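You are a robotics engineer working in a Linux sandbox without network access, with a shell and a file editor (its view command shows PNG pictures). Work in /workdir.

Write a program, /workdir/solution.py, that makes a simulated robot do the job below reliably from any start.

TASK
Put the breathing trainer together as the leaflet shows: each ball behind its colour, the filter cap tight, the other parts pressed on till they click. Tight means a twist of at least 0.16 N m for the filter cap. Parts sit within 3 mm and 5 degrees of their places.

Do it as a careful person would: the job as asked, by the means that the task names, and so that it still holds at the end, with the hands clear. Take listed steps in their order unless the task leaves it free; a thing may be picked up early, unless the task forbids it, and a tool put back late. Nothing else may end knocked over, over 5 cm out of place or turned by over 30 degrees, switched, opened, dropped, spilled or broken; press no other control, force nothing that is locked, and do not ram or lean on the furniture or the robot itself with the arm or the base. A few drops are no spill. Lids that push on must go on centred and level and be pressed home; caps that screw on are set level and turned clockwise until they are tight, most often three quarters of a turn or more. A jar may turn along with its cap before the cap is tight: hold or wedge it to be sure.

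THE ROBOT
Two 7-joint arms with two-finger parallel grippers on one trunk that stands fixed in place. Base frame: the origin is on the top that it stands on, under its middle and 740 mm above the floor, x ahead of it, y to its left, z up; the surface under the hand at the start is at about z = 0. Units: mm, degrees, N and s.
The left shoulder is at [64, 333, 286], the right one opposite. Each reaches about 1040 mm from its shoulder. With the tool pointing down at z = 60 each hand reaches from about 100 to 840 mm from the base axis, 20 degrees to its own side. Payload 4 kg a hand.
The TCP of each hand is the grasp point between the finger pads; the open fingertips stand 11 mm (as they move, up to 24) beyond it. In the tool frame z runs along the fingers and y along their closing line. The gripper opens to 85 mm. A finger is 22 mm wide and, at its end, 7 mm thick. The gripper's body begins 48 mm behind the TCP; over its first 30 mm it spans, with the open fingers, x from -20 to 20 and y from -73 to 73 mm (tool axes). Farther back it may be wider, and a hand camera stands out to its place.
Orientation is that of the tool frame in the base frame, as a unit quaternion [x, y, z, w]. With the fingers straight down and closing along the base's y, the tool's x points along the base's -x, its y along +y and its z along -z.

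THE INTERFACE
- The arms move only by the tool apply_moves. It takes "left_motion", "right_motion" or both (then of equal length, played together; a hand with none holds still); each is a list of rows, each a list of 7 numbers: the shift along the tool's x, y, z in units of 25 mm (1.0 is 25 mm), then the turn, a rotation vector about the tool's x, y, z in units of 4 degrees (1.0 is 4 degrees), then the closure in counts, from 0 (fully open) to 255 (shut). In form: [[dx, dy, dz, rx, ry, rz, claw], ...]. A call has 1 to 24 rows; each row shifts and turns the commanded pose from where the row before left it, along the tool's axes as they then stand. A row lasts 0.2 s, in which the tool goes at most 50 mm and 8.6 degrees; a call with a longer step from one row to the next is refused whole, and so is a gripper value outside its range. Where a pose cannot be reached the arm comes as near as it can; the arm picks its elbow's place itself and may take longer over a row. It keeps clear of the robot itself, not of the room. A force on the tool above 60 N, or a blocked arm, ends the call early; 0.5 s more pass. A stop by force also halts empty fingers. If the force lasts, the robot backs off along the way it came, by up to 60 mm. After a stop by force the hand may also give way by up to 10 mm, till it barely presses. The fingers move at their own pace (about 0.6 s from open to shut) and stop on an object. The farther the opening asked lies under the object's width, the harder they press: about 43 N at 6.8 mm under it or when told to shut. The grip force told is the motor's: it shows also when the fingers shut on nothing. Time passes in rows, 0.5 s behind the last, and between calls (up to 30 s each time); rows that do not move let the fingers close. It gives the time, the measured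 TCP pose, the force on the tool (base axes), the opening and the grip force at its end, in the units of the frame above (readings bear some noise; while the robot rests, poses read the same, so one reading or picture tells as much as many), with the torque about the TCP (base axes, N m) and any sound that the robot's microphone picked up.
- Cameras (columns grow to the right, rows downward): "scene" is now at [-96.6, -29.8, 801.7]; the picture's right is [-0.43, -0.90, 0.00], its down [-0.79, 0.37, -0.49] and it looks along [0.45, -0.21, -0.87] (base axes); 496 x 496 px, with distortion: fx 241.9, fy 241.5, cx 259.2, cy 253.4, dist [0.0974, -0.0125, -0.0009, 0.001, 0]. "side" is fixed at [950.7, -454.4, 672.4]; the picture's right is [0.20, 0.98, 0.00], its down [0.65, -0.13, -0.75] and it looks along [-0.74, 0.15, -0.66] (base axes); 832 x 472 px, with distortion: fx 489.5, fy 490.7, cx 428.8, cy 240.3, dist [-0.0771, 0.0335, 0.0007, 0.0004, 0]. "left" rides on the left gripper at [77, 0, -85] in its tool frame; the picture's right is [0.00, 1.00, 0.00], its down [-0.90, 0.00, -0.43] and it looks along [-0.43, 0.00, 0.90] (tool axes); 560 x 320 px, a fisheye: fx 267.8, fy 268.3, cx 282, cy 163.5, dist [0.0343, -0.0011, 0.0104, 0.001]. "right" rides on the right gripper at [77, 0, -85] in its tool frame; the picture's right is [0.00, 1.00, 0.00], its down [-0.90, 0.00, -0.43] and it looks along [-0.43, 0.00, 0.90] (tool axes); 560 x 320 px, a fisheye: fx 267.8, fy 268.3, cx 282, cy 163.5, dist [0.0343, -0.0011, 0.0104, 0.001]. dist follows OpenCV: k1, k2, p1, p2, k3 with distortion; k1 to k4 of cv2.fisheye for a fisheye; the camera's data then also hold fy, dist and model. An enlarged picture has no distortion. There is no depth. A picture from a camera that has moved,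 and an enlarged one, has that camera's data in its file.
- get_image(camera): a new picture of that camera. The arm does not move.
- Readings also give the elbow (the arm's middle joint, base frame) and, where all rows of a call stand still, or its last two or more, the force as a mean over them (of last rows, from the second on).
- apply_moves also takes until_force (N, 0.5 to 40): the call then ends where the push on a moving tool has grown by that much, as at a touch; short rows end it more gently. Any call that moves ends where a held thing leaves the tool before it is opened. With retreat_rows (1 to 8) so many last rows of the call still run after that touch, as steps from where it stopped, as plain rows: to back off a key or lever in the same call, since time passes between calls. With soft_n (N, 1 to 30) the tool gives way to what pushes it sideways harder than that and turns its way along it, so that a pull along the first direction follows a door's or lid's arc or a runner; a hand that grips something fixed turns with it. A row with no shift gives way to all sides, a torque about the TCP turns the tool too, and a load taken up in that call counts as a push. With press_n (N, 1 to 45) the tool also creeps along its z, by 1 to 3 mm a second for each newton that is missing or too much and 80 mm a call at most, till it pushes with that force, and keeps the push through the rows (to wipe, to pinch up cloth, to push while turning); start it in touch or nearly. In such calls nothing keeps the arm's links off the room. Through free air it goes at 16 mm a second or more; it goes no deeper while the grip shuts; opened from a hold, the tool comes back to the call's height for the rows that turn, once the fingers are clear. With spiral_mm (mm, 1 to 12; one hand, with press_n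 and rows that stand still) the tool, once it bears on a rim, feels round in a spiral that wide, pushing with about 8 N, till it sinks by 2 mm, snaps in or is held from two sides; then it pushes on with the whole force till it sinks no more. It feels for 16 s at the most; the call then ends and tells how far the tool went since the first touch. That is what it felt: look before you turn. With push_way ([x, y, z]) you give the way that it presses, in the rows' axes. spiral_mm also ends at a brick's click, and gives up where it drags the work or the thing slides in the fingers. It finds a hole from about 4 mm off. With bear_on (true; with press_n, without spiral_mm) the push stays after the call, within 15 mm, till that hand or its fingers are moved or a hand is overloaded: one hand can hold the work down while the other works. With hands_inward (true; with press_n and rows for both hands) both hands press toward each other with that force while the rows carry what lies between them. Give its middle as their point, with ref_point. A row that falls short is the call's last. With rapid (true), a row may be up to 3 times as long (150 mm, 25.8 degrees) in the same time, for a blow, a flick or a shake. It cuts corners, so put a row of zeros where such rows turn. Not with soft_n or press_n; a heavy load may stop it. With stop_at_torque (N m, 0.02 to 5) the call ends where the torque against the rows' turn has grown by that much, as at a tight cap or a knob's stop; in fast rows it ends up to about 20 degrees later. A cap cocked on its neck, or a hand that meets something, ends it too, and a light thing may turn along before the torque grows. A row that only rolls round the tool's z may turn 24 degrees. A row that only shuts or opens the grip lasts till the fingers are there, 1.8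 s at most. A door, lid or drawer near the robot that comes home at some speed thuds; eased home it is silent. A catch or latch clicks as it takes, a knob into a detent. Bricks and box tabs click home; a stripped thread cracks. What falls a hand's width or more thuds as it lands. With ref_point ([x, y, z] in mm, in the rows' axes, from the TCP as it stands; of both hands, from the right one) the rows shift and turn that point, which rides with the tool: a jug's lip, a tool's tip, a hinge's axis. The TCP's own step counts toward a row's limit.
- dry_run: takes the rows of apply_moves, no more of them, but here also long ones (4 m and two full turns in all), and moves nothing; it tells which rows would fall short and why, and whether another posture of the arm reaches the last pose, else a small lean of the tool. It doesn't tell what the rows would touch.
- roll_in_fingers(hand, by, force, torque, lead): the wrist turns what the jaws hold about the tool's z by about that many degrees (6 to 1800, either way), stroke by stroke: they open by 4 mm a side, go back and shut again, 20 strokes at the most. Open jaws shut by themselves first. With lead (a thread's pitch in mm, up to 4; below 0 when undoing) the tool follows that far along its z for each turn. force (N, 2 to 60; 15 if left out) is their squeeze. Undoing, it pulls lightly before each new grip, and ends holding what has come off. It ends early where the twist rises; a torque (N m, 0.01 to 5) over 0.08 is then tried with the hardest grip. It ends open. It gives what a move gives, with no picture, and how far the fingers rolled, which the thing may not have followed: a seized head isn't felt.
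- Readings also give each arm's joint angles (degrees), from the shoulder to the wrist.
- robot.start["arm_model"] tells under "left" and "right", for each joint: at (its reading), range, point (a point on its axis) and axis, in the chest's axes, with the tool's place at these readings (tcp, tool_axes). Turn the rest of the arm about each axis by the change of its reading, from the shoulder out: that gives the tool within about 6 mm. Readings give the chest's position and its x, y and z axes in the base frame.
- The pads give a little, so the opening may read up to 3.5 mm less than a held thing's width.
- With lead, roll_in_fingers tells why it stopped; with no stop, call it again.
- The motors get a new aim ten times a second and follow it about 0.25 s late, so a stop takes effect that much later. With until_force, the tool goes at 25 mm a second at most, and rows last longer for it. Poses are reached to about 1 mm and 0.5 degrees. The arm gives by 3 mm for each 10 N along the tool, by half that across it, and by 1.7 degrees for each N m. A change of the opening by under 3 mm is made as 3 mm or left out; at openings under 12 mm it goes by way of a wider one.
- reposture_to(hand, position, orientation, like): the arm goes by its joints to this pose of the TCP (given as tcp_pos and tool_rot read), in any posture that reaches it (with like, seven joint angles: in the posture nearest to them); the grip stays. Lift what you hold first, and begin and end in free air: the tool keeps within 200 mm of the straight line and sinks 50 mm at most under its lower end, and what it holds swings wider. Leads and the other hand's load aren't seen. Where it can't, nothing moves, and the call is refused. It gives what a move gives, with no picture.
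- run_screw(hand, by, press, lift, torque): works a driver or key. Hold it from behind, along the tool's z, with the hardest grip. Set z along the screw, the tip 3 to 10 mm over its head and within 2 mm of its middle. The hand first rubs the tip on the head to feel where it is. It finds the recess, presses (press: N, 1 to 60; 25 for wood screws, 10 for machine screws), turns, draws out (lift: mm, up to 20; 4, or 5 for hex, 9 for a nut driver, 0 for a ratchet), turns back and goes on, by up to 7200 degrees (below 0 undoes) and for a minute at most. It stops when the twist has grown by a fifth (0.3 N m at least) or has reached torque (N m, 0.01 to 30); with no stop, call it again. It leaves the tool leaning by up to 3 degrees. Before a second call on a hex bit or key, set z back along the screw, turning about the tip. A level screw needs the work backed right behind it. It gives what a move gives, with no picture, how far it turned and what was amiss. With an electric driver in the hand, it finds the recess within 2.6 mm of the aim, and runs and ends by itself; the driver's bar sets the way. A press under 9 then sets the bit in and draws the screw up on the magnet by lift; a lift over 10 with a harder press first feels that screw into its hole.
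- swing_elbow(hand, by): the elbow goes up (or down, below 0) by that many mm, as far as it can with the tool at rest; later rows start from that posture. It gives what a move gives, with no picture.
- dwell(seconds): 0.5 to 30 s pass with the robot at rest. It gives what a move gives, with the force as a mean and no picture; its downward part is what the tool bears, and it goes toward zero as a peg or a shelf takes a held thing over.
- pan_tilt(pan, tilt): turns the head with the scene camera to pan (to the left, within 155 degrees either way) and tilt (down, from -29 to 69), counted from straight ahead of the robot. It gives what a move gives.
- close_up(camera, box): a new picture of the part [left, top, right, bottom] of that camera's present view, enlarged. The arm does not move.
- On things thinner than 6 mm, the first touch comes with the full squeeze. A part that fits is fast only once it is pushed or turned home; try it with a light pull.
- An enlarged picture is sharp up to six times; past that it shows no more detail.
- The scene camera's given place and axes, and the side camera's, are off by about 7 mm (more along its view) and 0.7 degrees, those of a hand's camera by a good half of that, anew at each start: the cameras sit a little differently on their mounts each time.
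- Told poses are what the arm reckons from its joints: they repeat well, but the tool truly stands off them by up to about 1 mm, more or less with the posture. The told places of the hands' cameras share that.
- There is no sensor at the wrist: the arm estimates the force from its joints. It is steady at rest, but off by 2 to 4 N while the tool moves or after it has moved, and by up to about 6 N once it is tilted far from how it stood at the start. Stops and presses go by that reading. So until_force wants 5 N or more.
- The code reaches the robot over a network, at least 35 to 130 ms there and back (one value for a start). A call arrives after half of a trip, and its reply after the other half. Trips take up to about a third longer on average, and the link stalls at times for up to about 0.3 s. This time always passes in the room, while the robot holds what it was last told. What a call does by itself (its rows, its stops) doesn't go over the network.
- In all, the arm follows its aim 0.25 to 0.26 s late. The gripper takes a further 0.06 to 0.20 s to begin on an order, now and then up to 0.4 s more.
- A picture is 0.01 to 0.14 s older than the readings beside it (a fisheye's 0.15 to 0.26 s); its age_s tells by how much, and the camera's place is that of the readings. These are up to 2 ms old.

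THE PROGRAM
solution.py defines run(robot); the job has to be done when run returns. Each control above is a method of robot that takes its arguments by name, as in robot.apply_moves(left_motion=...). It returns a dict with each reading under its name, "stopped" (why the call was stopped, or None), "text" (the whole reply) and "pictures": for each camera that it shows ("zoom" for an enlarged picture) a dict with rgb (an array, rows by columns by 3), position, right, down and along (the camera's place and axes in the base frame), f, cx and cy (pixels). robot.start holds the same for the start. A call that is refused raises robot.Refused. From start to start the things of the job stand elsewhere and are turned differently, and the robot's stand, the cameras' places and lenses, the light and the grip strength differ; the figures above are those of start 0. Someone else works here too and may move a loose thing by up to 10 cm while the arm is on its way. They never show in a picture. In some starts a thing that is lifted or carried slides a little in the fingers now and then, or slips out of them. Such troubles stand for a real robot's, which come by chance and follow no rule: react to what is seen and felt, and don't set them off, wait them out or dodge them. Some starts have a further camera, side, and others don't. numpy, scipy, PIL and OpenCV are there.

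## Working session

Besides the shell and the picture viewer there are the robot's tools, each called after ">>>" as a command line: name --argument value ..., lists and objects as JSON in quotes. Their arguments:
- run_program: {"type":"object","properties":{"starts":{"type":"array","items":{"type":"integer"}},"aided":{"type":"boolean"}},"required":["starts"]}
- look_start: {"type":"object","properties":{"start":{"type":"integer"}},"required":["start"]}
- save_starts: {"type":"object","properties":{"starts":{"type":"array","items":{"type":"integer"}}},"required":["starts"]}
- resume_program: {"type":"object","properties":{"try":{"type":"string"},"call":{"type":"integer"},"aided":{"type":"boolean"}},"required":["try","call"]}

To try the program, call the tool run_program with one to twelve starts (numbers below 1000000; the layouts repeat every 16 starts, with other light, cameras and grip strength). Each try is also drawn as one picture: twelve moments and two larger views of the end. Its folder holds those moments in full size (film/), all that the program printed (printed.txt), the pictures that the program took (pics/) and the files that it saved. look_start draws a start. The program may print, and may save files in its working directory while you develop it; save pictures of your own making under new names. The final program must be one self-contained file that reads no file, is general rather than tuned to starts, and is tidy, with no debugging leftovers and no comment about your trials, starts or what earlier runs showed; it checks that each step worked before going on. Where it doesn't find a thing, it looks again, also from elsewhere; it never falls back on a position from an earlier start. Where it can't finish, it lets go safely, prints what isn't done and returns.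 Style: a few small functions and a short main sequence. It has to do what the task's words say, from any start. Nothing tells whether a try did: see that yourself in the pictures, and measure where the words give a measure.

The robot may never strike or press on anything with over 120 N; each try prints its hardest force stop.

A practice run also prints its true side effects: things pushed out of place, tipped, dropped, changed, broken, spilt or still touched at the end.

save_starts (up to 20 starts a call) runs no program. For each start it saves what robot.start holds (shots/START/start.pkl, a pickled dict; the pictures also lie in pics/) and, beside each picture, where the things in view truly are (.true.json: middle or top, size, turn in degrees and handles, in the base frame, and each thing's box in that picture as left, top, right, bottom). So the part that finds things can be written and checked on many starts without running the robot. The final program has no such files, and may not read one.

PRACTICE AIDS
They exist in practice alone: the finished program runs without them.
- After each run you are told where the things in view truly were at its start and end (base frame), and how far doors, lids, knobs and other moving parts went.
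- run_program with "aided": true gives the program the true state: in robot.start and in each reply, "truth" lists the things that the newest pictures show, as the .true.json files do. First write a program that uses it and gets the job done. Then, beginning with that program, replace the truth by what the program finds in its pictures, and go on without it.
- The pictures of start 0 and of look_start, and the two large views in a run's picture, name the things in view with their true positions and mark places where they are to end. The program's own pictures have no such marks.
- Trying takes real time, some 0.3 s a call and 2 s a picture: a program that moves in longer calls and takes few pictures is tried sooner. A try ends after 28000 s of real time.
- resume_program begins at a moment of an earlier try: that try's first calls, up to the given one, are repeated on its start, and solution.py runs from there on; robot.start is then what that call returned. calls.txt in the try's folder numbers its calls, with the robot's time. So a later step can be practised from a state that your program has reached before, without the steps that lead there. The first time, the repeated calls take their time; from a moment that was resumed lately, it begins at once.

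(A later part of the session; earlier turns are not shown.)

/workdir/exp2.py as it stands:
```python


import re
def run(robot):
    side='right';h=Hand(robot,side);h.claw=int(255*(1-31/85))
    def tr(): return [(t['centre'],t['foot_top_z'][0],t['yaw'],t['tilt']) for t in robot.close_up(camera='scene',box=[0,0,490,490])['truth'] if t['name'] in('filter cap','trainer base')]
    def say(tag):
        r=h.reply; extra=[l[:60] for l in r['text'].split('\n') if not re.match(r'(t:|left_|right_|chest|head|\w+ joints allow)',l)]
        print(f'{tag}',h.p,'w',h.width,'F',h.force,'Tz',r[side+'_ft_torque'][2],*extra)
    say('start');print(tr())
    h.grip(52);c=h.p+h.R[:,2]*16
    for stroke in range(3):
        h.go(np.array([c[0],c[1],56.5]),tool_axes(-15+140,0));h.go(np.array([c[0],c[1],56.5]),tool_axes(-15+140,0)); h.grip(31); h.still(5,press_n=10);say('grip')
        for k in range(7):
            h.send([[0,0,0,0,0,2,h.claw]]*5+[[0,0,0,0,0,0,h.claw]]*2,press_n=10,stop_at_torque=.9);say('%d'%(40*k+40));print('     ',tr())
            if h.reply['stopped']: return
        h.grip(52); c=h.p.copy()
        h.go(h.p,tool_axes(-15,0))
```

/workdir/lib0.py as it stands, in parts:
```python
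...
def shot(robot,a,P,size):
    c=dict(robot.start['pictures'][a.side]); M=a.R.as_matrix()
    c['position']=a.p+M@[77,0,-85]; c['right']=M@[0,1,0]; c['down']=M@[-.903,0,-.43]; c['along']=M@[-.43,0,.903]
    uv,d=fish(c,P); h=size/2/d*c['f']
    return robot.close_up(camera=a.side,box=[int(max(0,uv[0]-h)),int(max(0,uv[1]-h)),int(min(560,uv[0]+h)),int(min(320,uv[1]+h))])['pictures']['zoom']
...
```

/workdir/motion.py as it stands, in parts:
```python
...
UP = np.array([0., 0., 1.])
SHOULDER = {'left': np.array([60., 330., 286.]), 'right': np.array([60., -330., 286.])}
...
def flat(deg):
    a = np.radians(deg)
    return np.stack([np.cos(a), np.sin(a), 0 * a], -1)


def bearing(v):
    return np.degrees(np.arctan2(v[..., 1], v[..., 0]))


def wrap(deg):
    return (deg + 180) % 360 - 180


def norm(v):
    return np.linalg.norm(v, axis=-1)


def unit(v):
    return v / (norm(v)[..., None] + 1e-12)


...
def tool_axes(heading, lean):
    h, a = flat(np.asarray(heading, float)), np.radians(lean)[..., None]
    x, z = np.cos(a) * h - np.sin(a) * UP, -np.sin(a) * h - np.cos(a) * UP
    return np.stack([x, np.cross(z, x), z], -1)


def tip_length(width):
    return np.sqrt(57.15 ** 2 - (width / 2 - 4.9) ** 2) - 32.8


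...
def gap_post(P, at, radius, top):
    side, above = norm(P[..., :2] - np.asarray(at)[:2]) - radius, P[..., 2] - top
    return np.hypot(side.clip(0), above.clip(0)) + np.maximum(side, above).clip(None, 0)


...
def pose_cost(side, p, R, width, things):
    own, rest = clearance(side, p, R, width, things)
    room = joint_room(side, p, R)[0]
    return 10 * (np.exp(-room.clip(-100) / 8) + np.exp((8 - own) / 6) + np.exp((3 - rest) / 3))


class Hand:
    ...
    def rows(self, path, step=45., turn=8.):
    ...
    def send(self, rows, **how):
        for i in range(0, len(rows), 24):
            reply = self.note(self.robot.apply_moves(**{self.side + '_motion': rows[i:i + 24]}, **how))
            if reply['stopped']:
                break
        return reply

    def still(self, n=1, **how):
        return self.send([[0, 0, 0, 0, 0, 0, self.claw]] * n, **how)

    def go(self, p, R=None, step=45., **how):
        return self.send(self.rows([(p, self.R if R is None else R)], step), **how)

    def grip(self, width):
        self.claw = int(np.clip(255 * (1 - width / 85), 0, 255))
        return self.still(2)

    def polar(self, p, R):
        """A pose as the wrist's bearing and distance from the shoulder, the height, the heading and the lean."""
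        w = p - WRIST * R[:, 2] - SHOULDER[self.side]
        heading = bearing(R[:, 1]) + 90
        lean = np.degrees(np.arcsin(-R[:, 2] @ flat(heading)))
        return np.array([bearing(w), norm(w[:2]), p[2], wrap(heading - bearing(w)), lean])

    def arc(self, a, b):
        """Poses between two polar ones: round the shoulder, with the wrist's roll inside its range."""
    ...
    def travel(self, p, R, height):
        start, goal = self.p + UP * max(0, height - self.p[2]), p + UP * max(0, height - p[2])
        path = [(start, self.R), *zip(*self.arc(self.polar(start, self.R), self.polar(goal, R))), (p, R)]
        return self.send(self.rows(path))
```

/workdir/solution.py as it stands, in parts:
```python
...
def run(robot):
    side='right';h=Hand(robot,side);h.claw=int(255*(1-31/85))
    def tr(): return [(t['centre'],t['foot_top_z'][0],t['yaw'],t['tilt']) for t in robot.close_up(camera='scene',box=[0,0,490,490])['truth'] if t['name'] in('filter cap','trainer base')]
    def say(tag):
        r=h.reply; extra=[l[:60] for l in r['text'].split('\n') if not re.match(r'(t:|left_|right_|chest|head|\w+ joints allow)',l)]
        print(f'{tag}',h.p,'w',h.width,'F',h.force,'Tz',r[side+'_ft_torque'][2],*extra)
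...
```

```bash
cd /workdir; head -24 runs/009*/printed.txt
```

```text
start [ 296.  -391.7   58.4] w 38.4 F [ 1.2  2.  10. ] Tz 0.1
[([254.0, -342.0, 17.0], 0.0, -26.0, 0), ([294.0, -392.0, 48.0], 26.0, 121.0, 0)]
grip [ 294.5 -390.9   56.4] w 38.7 F [-1.2 -0.4 10.2] Tz -0.05
40 [ 294.7 -390.9   56.2] w 38.7 F [-0.1  2.9 10.3] Tz -0.1
      [([254.0, -342.0, 17.0], 0.0, -25.0, 0), ([295.0, -391.0, 48.0], 26.0, 81.0, 0)]
80 [ 294.9 -391.1   56. ] w 38.7 F [0.6 3.  8.1] Tz 0.1
      [([254.0, -342.0, 17.0], 0.0, -25.0, 0), ([295.0, -391.0, 48.0], 26.0, 41.0, 0)]
120 [ 295.2 -391.4   55.7] w 38.7 F [1.2 0.6 8.7] Tz -0.05
      [([254.0, -342.0, 17.0], 0.0, -25.0, 0), ([295.0, -391.0, 48.0], 25.0, 1.0, 0)]
160 [ 295.1 -391.6   55.4] w 38.7 F [ 2.7  2.2 10.8] Tz 0.05
      [([254.0, -342.0, 17.0], 0.0, -25.0, 0), ([295.0, -391.0, 47.0], 25.0, -39.0, 0)]
200 [ 294.9 -391.8   55.2] w 38.7 F [-0.2  1.2 10.5] Tz -0.01
      [([254.0, -342.0, 17.0], 0.0, -25.0, 0), ([295.0, -391.0, 47.0], 25.0, -79.0, 0)]
240 [ 294.7 -391.8   54.9] w 38.7 F [1.3 0.7 8.5] Tz -0.06
      [([254.0, -342.0, 17.0], 0.0, -25.0, 0), ([295.0, -391.0, 47.0], 25.0, -119.0, 0)]
280 [ 294.5 -391.6   54.7] w 38.7 F [0.7 0.4 7.7] Tz -0.05
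      [([254.0, -342.0, 17.0], 0.0, -25.0, 0), ([295.0, -391.0, 47.0], 25.0, -159.0, 0)]
grip [ 294.8 -391.7   56.8] w 38.0 F [-0.3  1.4  8.9] Tz -0.1
40 [ 294.6 -391.8   56.6] w 38.0 F [0.7 0.3 8.2] Tz 0.11
      [([254.0, -342.0, 17.0], 0.0, -26.0, 0), ([295.0, -392.0, 46.0], 24.0, 161.0, 0)]
80 [ 294.5 -391.7   56.4] w 38.0 F [-0.1  0.2  8. ] Tz -0.03
      [([254.0, -342.0, 17.0], 0.0, -26.0, 0), ([295.0, -392.0, 46.0], 24.0, 121.0, 0)]
120 [ 294.5 -391.6   56. ] w 38.0 F [ 0.3  0.9 11.9] Tz 0.0
      [([254.0, -342.0, 17.0], 0.0, -26.0, 0), ([295.0, -392.0, 46.0], 24.0, 81.0, 0)]
```

```bash
cd /workdir; python3 - <<'E'
s=open('exp2.py').read()
s=s[:s.index("    say('start')")]+'''    h.claw=int(255*(1-52/85));c=np.array([294.8,-391.6,54.]);n=840
    for stroke in range(2):
        h.go(c,tool_axes(-15,0));h.go(c,tool_axes(-15+140,0));h.go(c,tool_axes(-15+140,0)); h.grip(31); h.still(5,press_n=20);say('grip')
        for k in range(14):
            m=5 if n<1000 else 2;n+=m*8
            h.send([[0,0,0,0,0,2,h.claw]]*m+[[0,0,0,0,0,0,h.claw]]*2,press_n=20);say('%d'%n+' head %.1f'%bearing(h.R[:,0]));print('     ',tr())
            if h.reply['stopped'] or n>=1190 or bearing(h.R[:,0])<-140: break
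        h.grip(52); say('open');print(tr())
        if n>=1190:break
'''
open('exp2.py','w').write(s)
E
cat motion.py exp2.py > solution.py
```

```text
(no output)
```

>>> resume_program --try "runs/009_start0" --call 61 --aided true

```text
start 0: the program ran to its end; ended at 140 s after 46 calls; force stops 0; side effects: none; picture: runs/010_start0/film.png
truly, at the start (base frame, mm): trainer base middle [254.0, -342.0, 17.0], turned -25.0 degrees; red ball middle [111.0, -237.0, 22.0], turned 55.0 degrees; yellow ball middle [30.0, -180.0, 22.0], turned 55.0 degrees; green ball middle [70.0, -208.0, 22.0], turned 55.0 degrees; air filter middle [329.0, -470.0, 12.0], turned 31.0 degrees; clear tube middle [317.0, -157.0, 53.0], turned -48.0 degrees; clear tube middle [126.0, -142.0, 53.0], turned -16.0 degrees; clear tube middle [13.0, -101.0, 53.0], turned -80.0 degrees; air pipe middle [472.0, -464.0, 53.0], turned -66.0 degrees; top bridge middle [555.0, -392.0, 11.0], turned -32.0 degrees; filter cap middle [413.0, -536.0, 22.0], turned 61.0 degrees; ribbed connector middle [580.0, -536.0, 25.0], turned -67.0 degrees; mouthpiece middle [381.0, -413.0, 17.0], turned -43.0 degrees; dust cap middle [419.0, -652.0, 8.0], turned -79.0 degrees; leaflet middle [561.0, -161.0, 133.0], turned -47.0 degrees; ball rest middle [70.0, -208.0, 6.0], turned -35.0 degrees
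truly, at the end (base frame, mm): trainer base middle [254.0, -342.0, 17.0], turned -26.0 degrees; red ball middle [111.0, -237.0, 22.0], turned 55.0 degrees; yellow ball middle [30.0, -180.0, 22.0], turned 55.0 degrees; green ball middle [70.0, -208.0, 22.0], turned 55.0 degrees; clear tube middle [317.0, -157.0, 53.0], turned -48.0 degrees; clear tube middle [126.0, -142.0, 53.0], turned -16.0 degrees; clear tube middle [13.0, -101.0, 53.0], turned -80.0 degrees; air pipe middle [472.0, -464.0, 53.0], turned -66.0 degrees; top bridge middle [555.0, -392.0, 11.0], turned -32.0 degrees; filter cap middle [295.0, -392.0, 44.0], turned 51.0 degrees; ribbed connector middle [580.0, -536.0, 25.0], turned -67.0 degrees; mouthpiece middle [381.0, -413.0, 17.0], turned -43.0 degrees; dust cap middle [419.0, -652.0, 8.0], turned -79.0 degrees; ball rest middle [70.0, -208.0, 6.0], turned -35.0 degrees; leaflet middle [561.0, -161.0, 133.0], turned -47.0 degrees
, -26.0, 0), ([295.0, -392.0, 45.0], 23.0, -78.0, 0)]
1000 head -35.2 [ 294.7 -391.5   53.4] w 38.4 F [-1.6  0.2 20.6] Tz 0.08
      [([254.0, -342.0, 17.0], 0.0, -26.0, 0), ([295.0, -392.0, 45.0], 23.0, -117.0, 0)]
1016 head -50.9 [ 294.8 -391.4   53.3] w 38.4 F [ 1.1  1.  20.4] Tz 0.12
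      [([254.0, -342.0, 17.0], 0.0, -26.0, 0), ([295.0, -392.0, 45.0], 23.0, -133.0, 0)]
1032 head -67.2 [ 294.7 -391.3   53. ] w 38.4 F [ 1.4  3.3 18.7] Tz -0.09
      [([254.0, -342.0, 17.0], 0.0, -26.0, 0), ([295.0, -392.0, 45.0], 23.0, -149.0, 0)]
1048 head -83.0 [ 294.8 -391.3   52.9] w 38.4 F [-1.8  1.6 19.2] Tz 0.0
      [([254.0, -342.0, 17.0], 0.0, -26.0, 0), ([295.0, -392.0, 45.0], 23.0, -165.0, 0)]
1064 head -99.1 [ 294.9 -391.3   52.8] w 38.4 F [-0.9  0.6 19.3] Tz 0.12
      [([254.0, -342.0, 17.0], 0.0, -26.0, 0), ([295.0, -392.0, 44.0], 22.0, 179.0, 0)]
1080 head -115.2 [ 294.9 -391.3   52.7] w 38.4 F [-1.2  0.5 20.1] Tz 0.08
      [([254.0, -342.0, 17.0], 0.0, -26.0, 0), ([295.0, -392.0, 44.0], 22.0, 163.0, 0)]
1096 head -131.3 [ 295.  -391.4   52.6] w 38.4 F [-0.2  0.9 18.7] Tz -0.02
      [([254.0, -342.0, 17.0], 0.0, -26.0, 0), ([295.0, -392.0, 44.0], 22.0, 146.0, 0)]
1112 head -147.4 [ 295.  -391.5   52.5] w 38.4 F [-0.7  0.4 19.7] Tz -0.12
      [([254.0, -342.0, 17.0], 0.0, -26.0, 0), ([295.0, -392.0, 44.0], 22.0, 131.0, 0)]
open [ 294.9 -391.5   52.5] w 52.4 F [ 0.4 -0.3 -1.3] Tz -0.22
[([254.0, -342.0, 17.0], 0.0, -26.0, 0), ([295.0, -392.0, 44.0], 22.0, 130.0, 0)]
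grip [ 295.6 -392.    54. ] w 38.7 F [-0.5 -0.1 19.7] Tz 0.01
1128 head 109.0 [ 295.3 -392.1   53.9] w 38.7 F [-1.3  1.3 19.7] Tz 0.13
      [([254.0, -342.0, 17.0], 0.0, -25.0, 0), ([295.0, -391.0, 44.0], 22.0, 115.0, 0)]
1144 head 93.1 [ 295.1 -392.1   53.8] w 38.7 F [-1.5  0.4 19.2] Tz 0.11
      [([254.0, -342.0, 17.0], 0.0, -25.0, 0), ([295.0, -391.0, 44.0], 22.0, 99.0, 0)]
1160 head 77.1 [ 294.6 -392.2   53.5] w 38.7 F [-1.8  0.9 19.4] Tz 0.03
      [([254.0, -342.0, 17.0], 0.0, -25.0, 0), ([295.0, -391.0, 44.0], 22.0, 83.0, 0)]
1176 head 60.9 [ 294.5 -392.2   53.4] w 38.7 F [-3.1  2.5 20.9] Tz -0.04
      [([254.0, -342.0, 17.0], 0.0, -25.0, 0), ([295.0, -391.0, 44.0], 22.0, 67.0, 0)]
1192 head 45.0 [ 294.3 -392.1   53.3] w 38.7 F [-1.8  2.3 19.4] Tz 0.05
      [([254.0, -342.0, 17.0], 0.0, -25.0, 0), ([295.0, -391.0, 44.0], 22.0, 51.0, 0)]
open [ 294.5 -392.2   53.3] w 52.4 F [ 2.  -0.6 -2.1] Tz -0.11
[([254.0, -342.0, 17.0], 0.0, -26.0, 0), ([295.0, -392.0, 44.0], 22.0, 51.0, 0)]
```

```bash
cd /workdir; head -14 runs/010*/printed.txt
```

```text
grip [ 294.8 -391.6   54.4] w 38.4 F [-0.4  1.  19. ] Tz -0.09
880 head 84.9 [ 294.7 -391.6   54.1] w 38.4 F [-2.5 -0.7 20.9] Tz 0.09
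      [([254.0, -342.0, 17.0], 0.0, -26.0, 0), ([295.0, -391.0, 45.0], 23.0, 3.0, 0)]
920 head 44.8 [ 294.7 -391.8   53.8] w 38.4 F [ 0.1  0.4 20.3] Tz -0.09
      [([254.0, -342.0, 17.0], 0.0, -26.0, 0), ([295.0, -392.0, 45.0], 23.0, -38.0, 0)]
960 head 4.7 [ 294.6 -391.6   53.6] w 38.4 F [-2.3  0.1 19.4] Tz 0.04
      [([254.0, -342.0, 17.0], 0.0, -26.0, 0), ([295.0, -392.0, 45.0], 23.0, -78.0, 0)]
1000 head -35.2 [ 294.7 -391.5   53.4] w 38.4 F [-1.6  0.2 20.6] Tz 0.08
      [([254.0, -342.0, 17.0], 0.0, -26.0, 0), ([295.0, -392.0, 45.0], 23.0, -117.0, 0)]
1016 head -50.9 [ 294.8 -391.4   53.3] w 38.4 F [ 1.1  1.  20.4] Tz 0.12
      [([254.0, -342.0, 17.0], 0.0, -26.0, 0), ([295.0, -392.0, 45.0], 23.0, -133.0, 0)]
1032 head -67.2 [ 294.7 -391.3   53. ] w 38.4 F [ 1.4  3.3 18.7] Tz -0.09
      [([254.0, -342.0, 17.0], 0.0, -26.0, 0), ([295.0, -392.0, 45.0], 23.0, -149.0, 0)]
1048 head -83.0 [ 294.8 -391.3   52.9] w 38.4 F [-1.8  1.6 19.2] Tz 0.0
```

```bash
cd /workdir; tail -3 runs/010*/calls.txt; python3 - <<'E'
s=open('exp2.py').read()
s=s[:s.index("    h.claw=int(255*(1-52/85));c=")]+'''    h.claw=int(255*(1-52/85));c=np.array([294.8,-391.6,53.5]);n=792
    for stroke in range(2):
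        h.go(c,tool_axes(-15,0));h.go(c,tool_axes(-15+140,0));h.go(c,tool_axes(-15+140,0)); h.grip(31); h.still(5,press_n=20);say('grip')
        for k in range(14):
            m=20 if n<900 else 3 if n<1000 else 2;n+=m*8
            h.send([[0,0,0,0,0,2,h.claw]]*m+[[0,0,0,0,0,0,h.claw]]*2,press_n=20);print(n,'head %.1f'%bearing(h.R[:,0]),h.p[2],h.reply['right_ft_torque'][2],h.reply.get('heard'),tr())
            if h.reply['stopped'] or n>=1190 or bearing(h.R[:,0])<-140: break
        h.grip(52); say('open');print(tr())
        if n>=1190:break
'''
open('exp2.py','w').write(s)
E
cat motion.py exp2.py > solution.py
```

```text
105 137.1 s close_up
106 139.4 s apply_moves
107 139.5 s close_up
```

>>> resume_program --try "runs/010_start0" --call 107 --aided true

```text
start 0: the program ran to its end; ended at 191 s after 44 calls; force stops 0; side effects: none; picture: runs/011_start0/film.png
truly, at the start (base frame, mm): trainer base middle [254.0, -342.0, 17.0], turned -25.0 degrees; red ball middle [111.0, -237.0, 22.0], turned 55.0 degrees; yellow ball middle [30.0, -180.0, 22.0], turned 55.0 degrees; green ball middle [70.0, -208.0, 22.0], turned 55.0 degrees; air filter middle [329.0, -470.0, 12.0], turned 31.0 degrees; clear tube middle [317.0, -157.0, 53.0], turned -48.0 degrees; clear tube middle [126.0, -142.0, 53.0], turned -16.0 degrees; clear tube middle [13.0, -101.0, 53.0], turned -80.0 degrees; air pipe middle [472.0, -464.0, 53.0], turned -66.0 degrees; top bridge middle [555.0, -392.0, 11.0], turned -32.0 degrees; filter cap middle [413.0, -536.0, 22.0], turned 61.0 degrees; ribbed connector middle [580.0, -536.0, 25.0], turned -67.0 degrees; mouthpiece middle [381.0, -413.0, 17.0], turned -43.0 degrees; dust cap middle [419.0, -652.0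, 8.0], turned -79.0 degrees; leaflet middle [561.0, -161.0, 133.0], turned -47.0 degrees; ball rest middle [70.0, -208.0, 6.0], turned -35.0 degrees
truly, at the end (base frame, mm): trainer base middle [315.0, -332.0, 17.0], turned -78.0 degrees; red ball middle [111.0, -237.0, 22.0], turned 55.0 degrees; yellow ball middle [30.0, -180.0, 22.0], turned 55.0 degrees; green ball middle [70.0, -208.0, 22.0], turned 55.0 degrees; clear tube middle [317.0, -157.0, 53.0], turned -48.0 degrees; clear tube middle [126.0, -142.0, 53.0], turned -16.0 degrees; clear tube middle [13.0, -101.0, 53.0], turned -80.0 degrees; air pipe middle [472.0, -464.0, 53.0], turned -66.0 degrees; top bridge middle [555.0, -392.0, 11.0], turned -32.0 degrees; filter cap middle [301.0, -394.0, 42.0], turned 68.0 degrees; ribbed connector middle [580.0, -536.0, 25.0], turned -67.0 degrees; mouthpiece middle [381.0, -415.0, 17.0], turned -43.0 degrees; dust cap middle [419.0, -652.0, 8.0], turned -79.0 degrees; ball rest middle [70.0, -208.0, 6.0], turned -35.0 degrees; leaflet middle [561.0, -161.0, 133.0], turned -47.0 degrees
grip [ 295.  -391.5   53.6] w 38.4 F [-0.1  0.2 18.5] Tz 0.01
952 head -35.3 52.6 0.03 None [([255.0, -342.0, 17.0], 0.0, -25.0, 0), ([295.0, -392.0, 43.0], 21.0, -110.0, 0)]
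976 head -59.5 52.5 0.12 None [([255.0, -342.0, 17.0], 0.0, -25.0, 0), ([295.0, -392.0, 43.0], 21.0, -134.0, 0)]
1000 head -83.4 52.3 0.09 None [([255.0, -342.0, 17.0], 0.0, -25.0, 0), ([295.0, -392.0, 43.0], 21.0, -158.0, 0)]
1016 head -99.4 52.2 -0.11 None [([255.0, -342.0, 17.0], 0.0, -25.0, 0), ([295.0, -392.0, 43.0], 20.0, -174.0, 0)]
1032 head -115.2 52.1 0.06 None [([255.0, -342.0, 17.0], 0.0, -25.0, 0), ([295.0, -392.0, 42.0], 20.0, 171.0, 0)]
1048 head -131.1 51.9 0.0 None [([255.0, -342.0, 17.0], 0.0, -25.0, 0), ([295.0, -392.0, 42.0], 20.0, 155.0, 0)]
1064 head -147.0 51.9 0.08 None [([255.0, -342.0, 17.0], 0.0, -26.0, 0), ([295.0, -392.0, 42.0], 20.0, 139.0, 0)]
open [ 294.6 -392.2   51.8] w 52.8 F [ 0.8  0.2 -1.5] Tz -0.14
[([255.0, -342.0, 17.0], 0.0, -26.0, 0), ([295.0, -392.0, 42.0], 20.0, 139.0, 0)]
grip [ 295.  -391.7   53.1] w 38.0 F [-1.7 -1.1 18.6] Tz -0.17
1080 head 109.5 53.0 0.25 None [([255.0, -343.0, 17.0], 0.0, -26.0, 0), ([295.0, -392.0, 42.0], 20.0, 123.0, 0)]
1096 head 94.0 51.4 0.67 None [([264.0, -337.0, 17.0], 0.0, -33.0, 0), ([298.0, -391.0, 42.0], 20.0, 113.0, 0)]
1112 head 77.8 48.4 0.45 None [([265.0, -336.0, 17.0], 0.0, -35.0, 0), ([297.0, -392.0, 42.0], 20.0, 112.0, 0)]
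1128 head 62.3 46.9 0.65 None [([268.0, -335.0, 17.0], 0.0, -38.0, 0), ([297.0, -392.0, 42.0], 20.0, 108.0, 0)]
1144 head 46.1 44.3 0.58 None [([273.0, -333.0, 17.0], 0.0, -43.0, 0), ([297.0, -392.0, 42.0], 20.0, 103.0, 0)]
1160 head 29.4 42.7 0.42 None [([281.0, -331.0, 17.0], 0.0, -48.0, 0), ([299.0, -392.0, 42.0], 20.0, 98.0, 0)]
1176 head 13.3 42.7 0.16 None [([294.0, -327.0, 17.0], 0.0, -64.0, 0), ([296.0, -391.0, 42.0], 20.0, 83.0, 0)]
1192 head -2.2 43.0 0.47 None [([316.0, -332.0, 17.0], 0.0, -78.0, 0), ([301.0, -394.0, 42.0], 20.0, 68.0, 0)]
open [ 301.1 -394.2   42.9] w 52.4 F [-0.4  0.3  0.2] Tz 0.02
[([315.0, -332.0, 17.0], 0.0, -78.0, 0), ([301.0, -394.0, 42.0], 20.0, 68.0, 0)]
```

```bash
cd /workdir; df -h . | tail -1; cat > exp3.py <<'E'


import re, json
CAM=np.array([77.,0,-85])
STUB={'red ball':(-58,26),'yellow ball':(-16,26),'green ball':(26,26),'pipe':(62,26),'well':(58,-28)}
PART={'air filter':(22,13,11,24),'filter cap':(39,9,19.5,44),'clear tube':(32,75,16,105),'air pipe':(19,75,9.5,105),'top bridge':(38,10,19,22),
 'ribbed connector':(23,22,11.5,50),'mouthpiece':(18,24,14,35),'dust cap':(24,3,12,17),'red ball':(25,5,12.5,25),'green ball':(25,5,12.5,25),'yellow ball':(25,5,12.5,25)}
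def run(robot):
    LOG=open('log.txt','w'); META=[]
    def log(*a): print(*a,file=LOG,flush=True)
    T=robot.start['truth']
    def get(T,n): return [t for t in T if t['name']==n and (n!='clear tube' or t['foot_top_z'][0]<5)][0]
    side='left' if get(T,'trainer base')['centre'][1]>0 else 'right'; sg=1 if side=='right' else -1
    h=Hand(robot,side); o=Hand(robot,'left' if side=='right' else 'right')
    q=o.polar(o.p+UP*120,o.R); q2=q.copy(); q2[1]=290; q2[2]=500;q2[0]=np.clip(q[0],-30,30)
    o.send(o.rows([(o.p+UP*120,o.R),*zip(*o.arc(q,q2))]))
    W={}
    def keep(r,tag):
        T=r['truth']; names={t['name'] for t in T}
        for n in names:
            new=[t for t in T if t['name']==n]
            for t in new:
                if n in W and min(norm(np.array(t['centre'])-u['centre']) for u in W[n])>4: log('      ~',n,t['centre'],t['yaw'],t['tilt'],'at',tag,r.get('t'))
            W[n]=new
        META.append(dict(tag=tag,truth=T,p=h.p.tolist(),R=h.R.tolist(),w=h.width,side=side)); json.dump(META,open('meta.json','w'))
        return [t for v in W.values() for t in v]
    def shot(P,size,tag):
        c=robot.start['pictures'][side]; d=h.R.T@(P-h.p)-CAM; v=np.array([d[1],d@[-.903,0,-.43],d@[-.43,0,.903]])
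        th=np.arctan2(np.hypot(*v[:2]),v[2]); uv=np.array([c['cx'],c['cy']])+c['f']*th*(1+.034*th*th)*unit(v[:2]); k=np.arctan(size/2/norm(d))*c['f']
        return keep(robot.close_up(camera=side,box=[int(max(0,uv[0]-k)),int(max(0,uv[1]-k)),int(min(560,uv[0]+k)),int(min(320,uv[1]+k))]),tag)
    def say(tag):
        r=h.reply; extra=[l[:70] for l in r['text'].split('\n') if not re.match(r'(t:|left_|right_|chest|head|\w+ joints allow)',l)]
        log(f'  {tag}',r['t'],h.p,'w',h.width,r[side+'_grasp_force'],'F',h.force,'Tz',r[side+'_ft_torque'][2],'el',int(r[side+'_elbow'][2]),*extra)
    def things(T,skip):
        out=[]
        for t in T:
            c=np.array(t['centre']);s=np.array(t['size'])
            if t is skip: continue
            if t['name']=='leaflet': out.append((gap_leaflet,c*[1,1,0],t['yaw']))
            elif t['name'] in('trainer base','ball rest','top bridge'): out.append((gap_box,c*[1,1,0],t['yaw'],(s[0]/2,s[1]/2,{'trainer base':20,'ball rest':8}.get(t['name'],t['foot_top_z'][1]))))
            else: out.append((gap_post,c,s[0]/2,t['foot_top_z'][1]))
        return out
    def look_at(P,dist,size,tag,heading,lean,floor):
        H,L=np.meshgrid(np.arange(0,360,15.),np.arange(-45,31,5.)); R=tool_axes(H,L)
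        ray=R@[-.27,0,.963]; p=P-ray*dist-R@CAM
        line=P-ray[...,None,:]*np.linspace(0,dist,8)[:,None]
        c=pose_cost(side,p,R,85,[])+(wrap(H-heading)/40)**2+((L-lean)/10)**2+(floor-p[...,2]).clip(0)+(90-gap_post(line,SHOULDER[side],50,335).min(-1)).clip(0)/10
        i=np.unravel_index(c.argmin(),c.shape); h.claw=0;h.travel(p[i],R[i],floor); h.still(1); say(f'{tag} H{H[i]} L{L[i]} c{c[i]:.1f} miss {norm(h.p-p[i]):.1f}')
        return shot(P,size,tag)
    c=robot.start['pictures']['scene'];k=c['f']*.45
    keep(robot.close_up(camera='scene',box=[int(c['cx']-k),int(c['cy']-k),int(c['cx']+k),int(c['cy']+k)]),'scene')
    B=np.array(get(T,'trainer base')['centre']); a0=bearing(B-SHOULDER[side])
    for dh,L in ((0,-15),(-110,-15),(-70,15),(70,15),(110,-15),(0,15)): look_at(B,330,210,'cal',a0+dh,L,200)
    for r,az in ((230,-50),(230,10),(230,70),(200,125),(450,70),(450,30),(450,-10),(450,-50)):
        T=look_at((SHOULDER[side]+r*flat(sg*az))*[1,1,0]+UP*30,460,360,'survey',sg*az,10 if r<300 else -35,320)
    def seat(T,xy):
        b=get(T,'trainer base');return np.array(b['centre'])*[1,1,0]+flat(b['yaw'])*xy[0]+flat(b['yaw']+90)*xy[1],b['yaw']
    def tcp(foot,R,w,tip):
        s=np.abs(R[...,2,0]); c=-R[...,2,2]
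        hold=foot+UP*(tip+11*s+8*c)[...,None]
        return hold-R[...,2]*(tip_length(w)-8)
    def screw(T,goal):
        obs=things([t for t in T if t['name'] not in('filter cap','air filter')],None)
        H=bearing(goal-SHOULDER[side])+np.arange(160,-161,-8.); best=None
        for L in range(0,31,4):
            R=tool_axes(H,L+0*H); ok=pose_cost(side,tcp(goal,R,39,9),R,54,obs)<12
            runs=np.split(np.arange(len(H)),np.flatnonzero(~ok)); run=max([r[ok[r]] for r in runs],key=len)
            if best is None or len(run)>len(best[1])*1.3: best=L,run,R[run]
        L,run,R=best; log('  screw lean',L,'span',8*len(run)-8); turned=0
        for k in range(30):
            foot=goal+UP*(-min(turned,1080)/180); P=tcp(foot,R,39,9)
            h.grip(52); a,b=h.polar(h.p,h.R),h.polar(P[0],R[0])
            if k==0: h.send(h.rows([(h.p+UP*45,h.R)])); h.travel(P[0],R[0],100)
            else: h.send(h.rows(list(zip(P[n::-1],R[n::-1]))[1:],turn=8.5))
            h.go(P[0],R[0]); h.grip(31); down=(h.R.T@-UP).tolist(); h.still(3,press_n=20,push_way=down)
            dz=h.p[2]-P[0][2]; H0=bearing(h.R[:,1])
            h.send(h.rows(list(zip(P[1:]+UP*dz,R[1:])),turn=8.5),press_n=20,push_way=down,stop_at_torque=.4)
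            d=(H0-bearing(h.R[:,1])+5)%360-5; turned+=d; n=min(len(R)-1,int(round(d/8))); say('stroke %d'%turned)
            if h.reply['stopped'] and (turned>950 or k>20): break
    def step(n,xy,z,entry):
        w,tip,rad,H=PART[n]
        for attempt in range(3):
            T=[t for v in W.values() for t in v]; t=get(T,n); foot=np.array([*t['centre'][:2],t['centre'][2]-H/2]); goal,byaw=seat(T,xy); goal[2]=z
            obs=things(T,t)
            leans=np.arange(-35,36,5.)[:,None]
            hp=(t['yaw']+np.array([0,180.]) if n=='top bridge' else np.arange(0,360,10.))[None]+0*leans
            hq=hp+byaw-t['yaw'] if n=='top bridge' else hp
            Rp,Rq=tool_axes(hp,leans+0*hp),tool_axes(hq,leans+0*hp)
            cp=pose_cost(side,tcp(foot,Rp,w,tip),Rp,w+16,obs); cq=pose_cost(side,tcp(goal,Rq,w,tip),Rq,w+10,obs)
            if n=='top bridge':
                i,j=np.unravel_index(np.argmin(cp+cq+(leans/10)**2),cp.shape);k=j
            else:
                i=np.argmin(cp.min(1)+cq.min(1)+(leans[:,0]/10)**2);j=cp[i].argmin();k=cq[i].argmin()
            log(n,'lean',leans[i],'head',hp[i,j],hq[i,k],'cost',cp[i,j].round(1),cq[i,k].round(1))
            R1,R2=Rp[i,j],Rq[i,k]; p1=tcp(foot,R1,w,tip); p2=tcp(goal,R2,w,tip)
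            h.claw=0
            h.travel(p1+UP*70,R1,190); say('hover miss %.1f'%norm(h.p-p1-UP*70))
            t2=get(shot(foot+UP*H/2,200 if n=='top bridge' else 130,'hover '+n),n)
            if norm(np.array(t2['centre'])-t['centre'])<2: break
            log('MOVED',t['centre'],t2['centre'])
        h.claw=int(255*(1-(w+16)/85));h.go(p1+UP*60,R1);h.still(1);h.go(p1,R1,step=20); say('down miss %.1f'%norm(h.p-p1)); h.grip(w-8); say('grip')
        off=h.R.T@(foot-h.p); off[1]=0
        p2=goal-R2@off
        h.travel(p2+UP*(entry+30),R2,170+tip); say('over miss %.1f'%norm(h.p-p2-UP*(entry+30)))
        shot(goal+UP*(entry+30+H/2),200 if n=='top bridge' else 120 if H>100 else 70,'held '+n)
        T=shot(goal,230,'seat '+n); tt=min([t for t in T if t['name']==n],key=lambda t:norm(np.array(t['centre'])-h.p))
        err=np.array(tt['centre'])-UP*H/2-(h.p+h.R@off); log('   in hand',err.round(1),tt['tilt'])
        if h.width<w-4: log('LOST'); return False
        if norm(err)>1.5: off+=h.R.T@err
        goal,byaw=seat(T,xy); goal[2]=z; p2=goal-R2@off
        h.go(p2+UP*(entry+3),R2); say('near want %s'%p2.round(1))
        down=(h.R.T@-UP).tolist()
        if n=='air filter': h.go(p2+UP,R2,step=4,until_force=8); say('touch')
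        elif n=='filter cap':
            h.go(p2+UP*10,R2,step=5,until_force=10);h.still(8,press_n=10,push_way=down); say('press'); screw(T,goal)
        elif 'ball' not in n:
            for f in (10,18,26,35,44):
                h.still(8 if f==10 else 4,press_n=f,push_way=down); say('press%d'%f)
                if 'snap' in h.reply['text']: break
        h.grip(w+12); say('open'); h.go(h.p+UP*60)
        T=shot(goal*[1,1,.5],230,'after '+n); b=get(T,'trainer base')
        log('   end',[(t['name'],t['centre'],t['foot_top_z'][0],t['yaw'],t['tilt']) for t in T if t['name'] in(n,'trainer base')])
        return True
    steps=[('air filter',STUB['well'],24,10),('filter cap',STUB['well'],26,22)]+[('clear tube',STUB[b],20,10) for b in ('red ball','yellow ball','green ball')]
    steps+=[(b,STUB[b],120,-2) for b in ('red ball','yellow ball','green ball')]
    steps+=[('air pipe',STUB['pipe'],20,10),('top bridge',(0,26),117,8),('ribbed connector',STUB['well'],52,12),('mouthpiece',STUB['well'],92,10),('dust cap',STUB['well'],114,12)]
    for s in steps:
        try: step(*s)
        except Exception as e: log('EXC',repr(e))
    h.go(h.p+UP*80)
E
cat motion.py exp3.py > solution.py
```

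```text
/dev/vda        252G  1.6G   80G   2% /
```

>>> run_program --starts '[1,3,4,6,10,13]' --aided true

```text
start 1: the program ran to its end; ended at 428 s after 282 calls; force stops 0; side effects: none; picture: runs/012_start1/film.png
truly, at the start (base frame, mm): trainer base middle [285.0, -311.0, 17.0], turned -32.0 degrees; red ball middle [148.0, -245.0, 22.0], turned 64.0 degrees; yellow ball middle [58.0, -202.0, 22.0], turned 64.0 degrees; green ball middle [103.0, -223.0, 22.0], turned 64.0 degrees; air filter middle [350.0, -490.0, 12.0], turned 46.0 degrees; clear tube middle [164.0, -145.0, 53.0], turned -23.0 degrees; clear tube middle [210.0, -110.0, 53.0], turned -55.0 degrees; clear tube middle [232.0, -12.0, 53.0], turned -75.0 degrees; air pipe middle [401.0, -279.0, 53.0], turned -45.0 degrees; top bridge middle [553.0, -469.0, 11.0], turned -63.0 degrees; filter cap middle [413.0, -419.0, 22.0], turned 66.0 degrees; ribbed connector middle [448.0, -571.0, 25.0], turned -76.0 degrees; mouthpiece middle [185.0, -473.0, 17.0], turned -46.0 degrees; dust cap middle [311.0, -617.0, 8.0], turned -76.0 degrees; leaflet middle [550.0, -197.0, 133.0], turned -40.0 degrees
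truly, at the end (base frame, mm): trainer base middle [284.0, -312.0, 17.0], turned -30.0 degrees; red ball middle [248.0, -259.0, 43.0], turned 145.0 degrees; yellow ball middle [284.0, -281.0, 43.0], turned 74.0 degrees; green ball middle [320.0, -302.0, 43.0], turned 115.0 degrees; air filter middle [321.0, -365.0, 37.0], turned 63.0 degrees; clear tube middle [247.0, -261.0, 73.0], turned -54.0 degrees; clear tube middle [283.0, -282.0, 73.0], turned -145.0 degrees; clear tube middle [320.0, -303.0, 73.0], turned -145.0 degrees; air pipe middle [351.0, -321.0, 73.0], turned -65.0 degrees; top bridge middle [297.0, -290.0, 128.0], turned -30.0 degrees; filter cap middle [321.0, -365.0, 42.0], turned 110.0 degrees; ribbed connector middle [321.0, -365.0, 77.0], turned -16.0 degrees; mouthpiece middle [321.0, -365.0, 109.0], turned 64.0 degrees; dust cap middle [321.0, -365.0, 123.0], turned -66.0 degrees; leaflet middle [550.0, -197.0, 133.0], turned -40.0 degrees; ball rest middle [104.0, -223.0, 6.0], turned -26.0 degrees

start 3: the program ran to its end; ended at 456 s after 281 calls; force stops 0; side effects: none; picture: runs/012_start3/film.png
truly, at the start (base frame, mm): trainer base middle [325.0, -299.0, 17.0], turned -15.0 degrees; red ball middle [47.0, -212.0, 22.0], turned 9.0 degrees; yellow ball middle [31.0, -113.0, 22.0], turned 9.0 degrees; green ball middle [39.0, -162.0, 22.0], turned 9.0 degrees; air filter middle [281.0, -527.0, 12.0], turned 31.0 degrees; clear tube middle [169.0, -261.0, 53.0], turned -35.0 degrees; clear tube middle [221.0, -149.0, 53.0], turned -78.0 degrees; clear tube middle [113.0, -43.0, 53.0], turned -39.0 degrees; air pipe middle [453.0, -399.0, 53.0], turned -29.0 degrees; top bridge middle [562.0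, -559.0, 11.0], turned -39.0 degrees; filter cap middle [443.0, -552.0, 22.0], turned 48.0 degrees; ribbed connector middle [392.0, -674.0, 25.0], turned -62.0 degrees; mouthpiece middle [352.0, -558.0, 17.0], turned -59.0 degrees; dust cap middle [386.0, -502.0, 8.0], turned -32.0 degrees; leaflet middle [523.0, -168.0, 133.0], turned -49.0 degrees; ball rest middle [39.0, -162.0, 6.0], turned -81.0 degrees
truly, at the end (base frame, mm): trainer base middle [326.0, -302.0, 17.0], turned -14.0 degrees; red ball middle [276.0, -262.0, 43.0], turned 1.0 degrees; yellow ball middle [317.0, -271.0, 43.0], turned 39.0 degrees; green ball middle [359.0, -284.0, 43.0], turned -132.0 degrees; air filter middle [376.0, -343.0, 37.0], turned 65.0 degrees; clear tube middle [276.0, -263.0, 73.0], turned -45.0 degrees; clear tube middle [317.0, -273.0, 73.0], turned -140.0 degrees; clear tube middle [358.0, -283.0, 73.0], turned -28.0 degrees; air pipe middle [392.0, -292.0, 73.0], turned 1.0 degrees; top bridge middle [332.0, -277.0, 128.0], turned -14.0 degrees; filter cap middle [376.0, -342.0, 42.0], turned 49.0 degrees; ribbed connector middle [376.0, -343.0, 77.0], turned 67.0 degrees; mouthpiece middle [376.0, -343.0, 109.0], turned 160.0 degrees; dust cap middle [376.0, -343.0, 122.0], turned -92.0 degrees; leaflet middle [523.0, -168.0, 133.0], turned -49.0 degrees

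start 4: the program ran to its end; ended at 533 s after 343 calls; force stops 0; side effects: none; picture: runs/012_start4/film.png
truly, at the start (base frame, mm): trainer base middle [230.0, 303.0, 17.0], turned -158.0 degrees; red ball middle [349.0, 496.0, 22.0], turned -65.0 degrees; yellow ball middle [439.0, 538.0, 22.0], turned -65.0 degrees; green ball middle [394.0, 517.0, 22.0], turned -65.0 degrees; air filter middle [125.0, 165.0, 12.0], turned -52.0 degrees; clear tube middle [362.0, 372.0, 53.0], turned -139.0 degrees; clear tube middle [312.0, 428.0, 53.0], turned -125.0 degrees; clear tube middle [550.0, 545.0, 53.0], turned -131.0 degrees; air pipe middle [169.0, 118.0, 53.0], turned -149.0 degrees; top bridge middle [234.0, 81.0, 11.0], turned -125.0 degrees; filter cap middle [46.0, 178.0, 22.0], turned -59.0 degrees; ribbed connector middle [95.0, 128.0, 25.0], turned -105.0 degrees; mouthpiece middle [92.0, 245.0, 17.0], turned -108.0 degrees; dust cap middle [-41.0, 221.0, 8.0], turned -171.0 degrees; leaflet middle [472.0, 63.0, 133.0], turned -128.0 degrees; ball rest middle [394.0, 517.0, 6.0], turned -155.0 degrees
truly, at the end (base frame, mm): trainer base middle [230.0, 308.0, 17.0], turned -156.0 degrees; red ball middle [295.0, 309.0, 43.0], turned -35.0 degrees; yellow ball middle [256.0, 292.0, 43.0], turned -14.0 degrees; green ball middle [218.0, 275.0, 43.0], turned 121.0 degrees; air filter middle [166.0, 310.0, 37.0], turned 69.0 degrees; clear tube middle [294.0, 308.0, 73.0], turned -142.0 degrees; clear tube middle [255.0, 291.0, 73.0], turned -135.0 degrees; clear tube middle [217.0, 274.0, 73.0], turned 149.0 degrees; air pipe middle [184.0, 260.0, 73.0], turned -99.0 degrees; top bridge middle [241.0, 285.0, 128.0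], turned -156.0 degrees; filter cap middle [166.0, 310.0, 42.0], turned 91.0 degrees; ribbed connector middle [166.0, 310.0, 77.0], turned -45.0 degrees; mouthpiece middle [166.0, 310.0, 109.0], turned 21.0 degrees; dust cap middle [166.0, 310.0, 122.0], turned -93.0 degrees; ball rest middle [395.0, 516.0, 6.0], turned -155.0 degrees; leaflet middle [472.0, 63.0, 133.0], turned -128.0 degrees

start 6: the program ran to its end; ended at 463 s after 297 calls; force stops 0; side effects: none; picture: runs/012_start6/film.png
truly, at the start (base frame, mm): trainer base middle [260.0, -265.0, 17.0], turned -84.0 degrees; red ball middle [2.0, -225.0, 22.0], turned 8.0 degrees; yellow ball middle [-12.0, -126.0, 22.0], turned 8.0 degrees; green ball middle [-5.0, -175.0, 22.0], turned 8.0 degrees; air filter middle [412.0, -352.0, 12.0], turned 49.0 degrees; clear tube middle [156.0, -175.0, 53.0], turned -30.0 degrees; clear tube middle [87.0, -119.0, 53.0], turned -22.0 degrees; clear tube middle [228.0, -49.0, 53.0], turned -52.0 degrees; air pipe middle [431.0, -415.0, 53.0], turned -31.0 degrees; top bridge middle [567.0, -427.0, 11.0], turned -49.0 degrees; filter cap middle [380.0, -510.0, 22.0], turned 71.0 degrees; ribbed connector middle [543.0, -496.0, 25.0], turned -80.0 degrees; mouthpiece middle [285.0, -468.0, 17.0], turned -17.0 degrees; dust cap middle [437.0, -600.0, 8.0], turned -73.0 degrees; leaflet middle [505.0, -148.0, 133.0], turned -48.0 degrees
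truly, at the end (base frame, mm): trainer base middle [255.0, -266.0, 17.0], turned -83.0 degrees; red ball middle [274.0, -205.0, 43.0], turned -54.0 degrees; yellow ball middle [280.0, -246.0, 43.0], turned 79.0 degrees; green ball middle [284.0, -289.0, 43.0], turned -39.0 degrees; air filter middle [235.0, -327.0, 37.0], turned -10.0 degrees; clear tube middle [274.0, -205.0, 73.0], turned -61.0 degrees; clear tube middle [279.0, -247.0, 73.0], turned -2.0 degrees; clear tube middle [284.0, -289.0, 73.0], turned 19.0 degrees; air pipe middle [289.0, -324.0, 73.0], turned -154.0 degrees; top bridge middle [281.0, -263.0, 128.0], turned -83.0 degrees; filter cap middle [236.0, -327.0, 42.0], turned 122.0 degrees; ribbed connector middle [236.0, -327.0, 77.0], turned -70.0 degrees; mouthpiece middle [236.0, -327.0, 109.0], turned 13.0 degrees; dust cap middle [236.0, -327.0, 123.0], turned -33.0 degrees; leaflet middle [505.0, -148.0, 133.0], turned -48.0 degrees; ball rest middle [-5.0, -176.0, 6.0], turned -82.0 degrees

start 10: the program ran to its end; ended at 497 s after 310 calls; force stops 0; side effects: none; picture: runs/012_start10/film.png
truly, at the start (base frame, mm): trainer base middle [250.0, -280.0, 17.0], turned -71.0 degrees; red ball middle [56.0, -211.0, 22.0], turned 37.0 degrees; yellow ball middle [-4.0, -131.0, 22.0], turned 37.0 degrees; green ball middle [26.0, -171.0, 22.0], turned 37.0 degrees; air filter middle [294.0, -486.0, 12.0], turned 24.0 degrees; clear tube middle [194.0, -101.0, 53.0], turned -29.0 degrees; clear tube middle [147.0, -164.0, 53.0], turned -62.0 degrees; clear tube middle [120.0, 11.0, 53.0], turned -74.0 degrees; air pipe middle [384.0, -357.0, 53.0], turned -69.0 degrees; top bridge middle [587.0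, -443.0, 11.0], turned -5.0 degrees; filter cap middle [440.0, -460.0, 22.0], turned 57.0 degrees; ribbed connector middle [454.0, -382.0, 25.0], turned -39.0 degrees; mouthpiece middle [226.0, -532.0, 17.0], turned -45.0 degrees; dust cap middle [330.0, -640.0, 8.0], turned -44.0 degrees; leaflet middle [393.0, -83.0, 133.0], turned -44.0 degrees
truly, at the end (base frame, mm): trainer base middle [247.0, -280.0, 17.0], turned -69.0 degrees; red ball middle [250.0, -216.0, 43.0], turned -4.0 degrees; yellow ball middle [266.0, -256.0, 43.0], turned -54.0 degrees; green ball middle [279.0, -296.0, 43.0], turned -103.0 degrees; air filter middle [243.0, -344.0, 37.0], turned 61.0 degrees; clear tube middle [251.0, -217.0, 73.0], turned -59.0 degrees; clear tube middle [266.0, -256.0, 73.0], turned 178.0 degrees; clear tube middle [281.0, -295.0, 73.0], turned -134.0 degrees; air pipe middle [294.0, -329.0, 73.0], turned 62.0 degrees; top bridge middle [271.0, -271.0, 128.0], turned -69.0 degrees; filter cap middle [243.0, -344.0, 42.0], turned 110.0 degrees; ribbed connector middle [243.0, -344.0, 77.0], turned 1.0 degrees; mouthpiece middle [243.0, -344.0, 109.0], turned 17.0 degrees; dust cap middle [242.0, -344.0, 122.0], turned 10.0 degrees; leaflet middle [393.0, -83.0, 133.0], turned -44.0 degrees; ball rest middle [26.0, -171.0, 6.0], turned -53.0 degrees

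start 13: the program ran to its end; ended at 470 s after 301 calls; force stops 0; side effects: none; picture: runs/012_start13/film.png
truly, at the start (base frame, mm): trainer base middle [230.0, -288.0, 17.0], turned -61.0 degrees; red ball middle [119.0, -167.0, 22.0], turned 50.0 degrees; yellow ball middle [43.0, -103.0, 22.0], turned 50.0 degrees; green ball middle [81.0, -135.0, 22.0], turned 50.0 degrees; air filter middle [343.0, -450.0, 12.0], turned 23.0 degrees; clear tube middle [263.0, -144.0, 53.0], turned -36.0 degrees; clear tube middle [193.0, -86.0, 53.0], turned -37.0 degrees; clear tube middle [223.0, -37.0, 53.0], turned -20.0 degrees; air pipe middle [397.0, -319.0, 53.0], turned -58.0 degrees; top bridge middle [547.0, -507.0, 11.0], turned -19.0 degrees; filter cap middle [391.0, -394.0, 22.0], turned 65.0 degrees; ribbed connector middle [458.0, -531.0, 25.0], turned -51.0 degrees; mouthpiece middle [313.0, -550.0, 17.0], turned -27.0 degrees; dust cap middle [419.0, -465.0, 8.0], turned -25.0 degrees; leaflet middle [499.0, -153.0, 133.0], turned -51.0 degrees
truly, at the end (base frame, mm): trainer base middle [229.0, -290.0, 17.0], turned -61.0 degrees; red ball middle [224.0, -226.0, 43.0], turned 120.0 degrees; yellow ball middle [245.0, -264.0, 43.0], turned 9.0 degrees; green ball middle [266.0, -300.0, 43.0], turned -31.0 degrees; air filter middle [233.0, -354.0, 37.0], turned 78.0 degrees; clear tube middle [224.0, -227.0, 73.0], turned -37.0 degrees; clear tube middle [245.0, -264.0, 73.0], turned -137.0 degrees; clear tube middle [265.0, -300.0, 73.0], turned -129.0 degrees; air pipe middle [282.0, -332.0, 74.0], turned -107.0 degrees; top bridge middle [252.0, -277.0, 130.0], turned -62.0 degrees; filter cap middle [234.0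, -354.0, 42.0], turned 164.0 degrees; ribbed connector middle [234.0, -354.0, 77.0], turned 9.0 degrees; mouthpiece middle [234.0, -354.0, 110.0], turned 32.0 degrees; dust cap middle [234.0, -354.0, 123.0], turned 34.0 degrees; leaflet middle [499.0, -153.0, 133.0], turned -51.0 degrees; ball rest middle [82.0, -136.0, 6.0], turned -40.0 degrees
```

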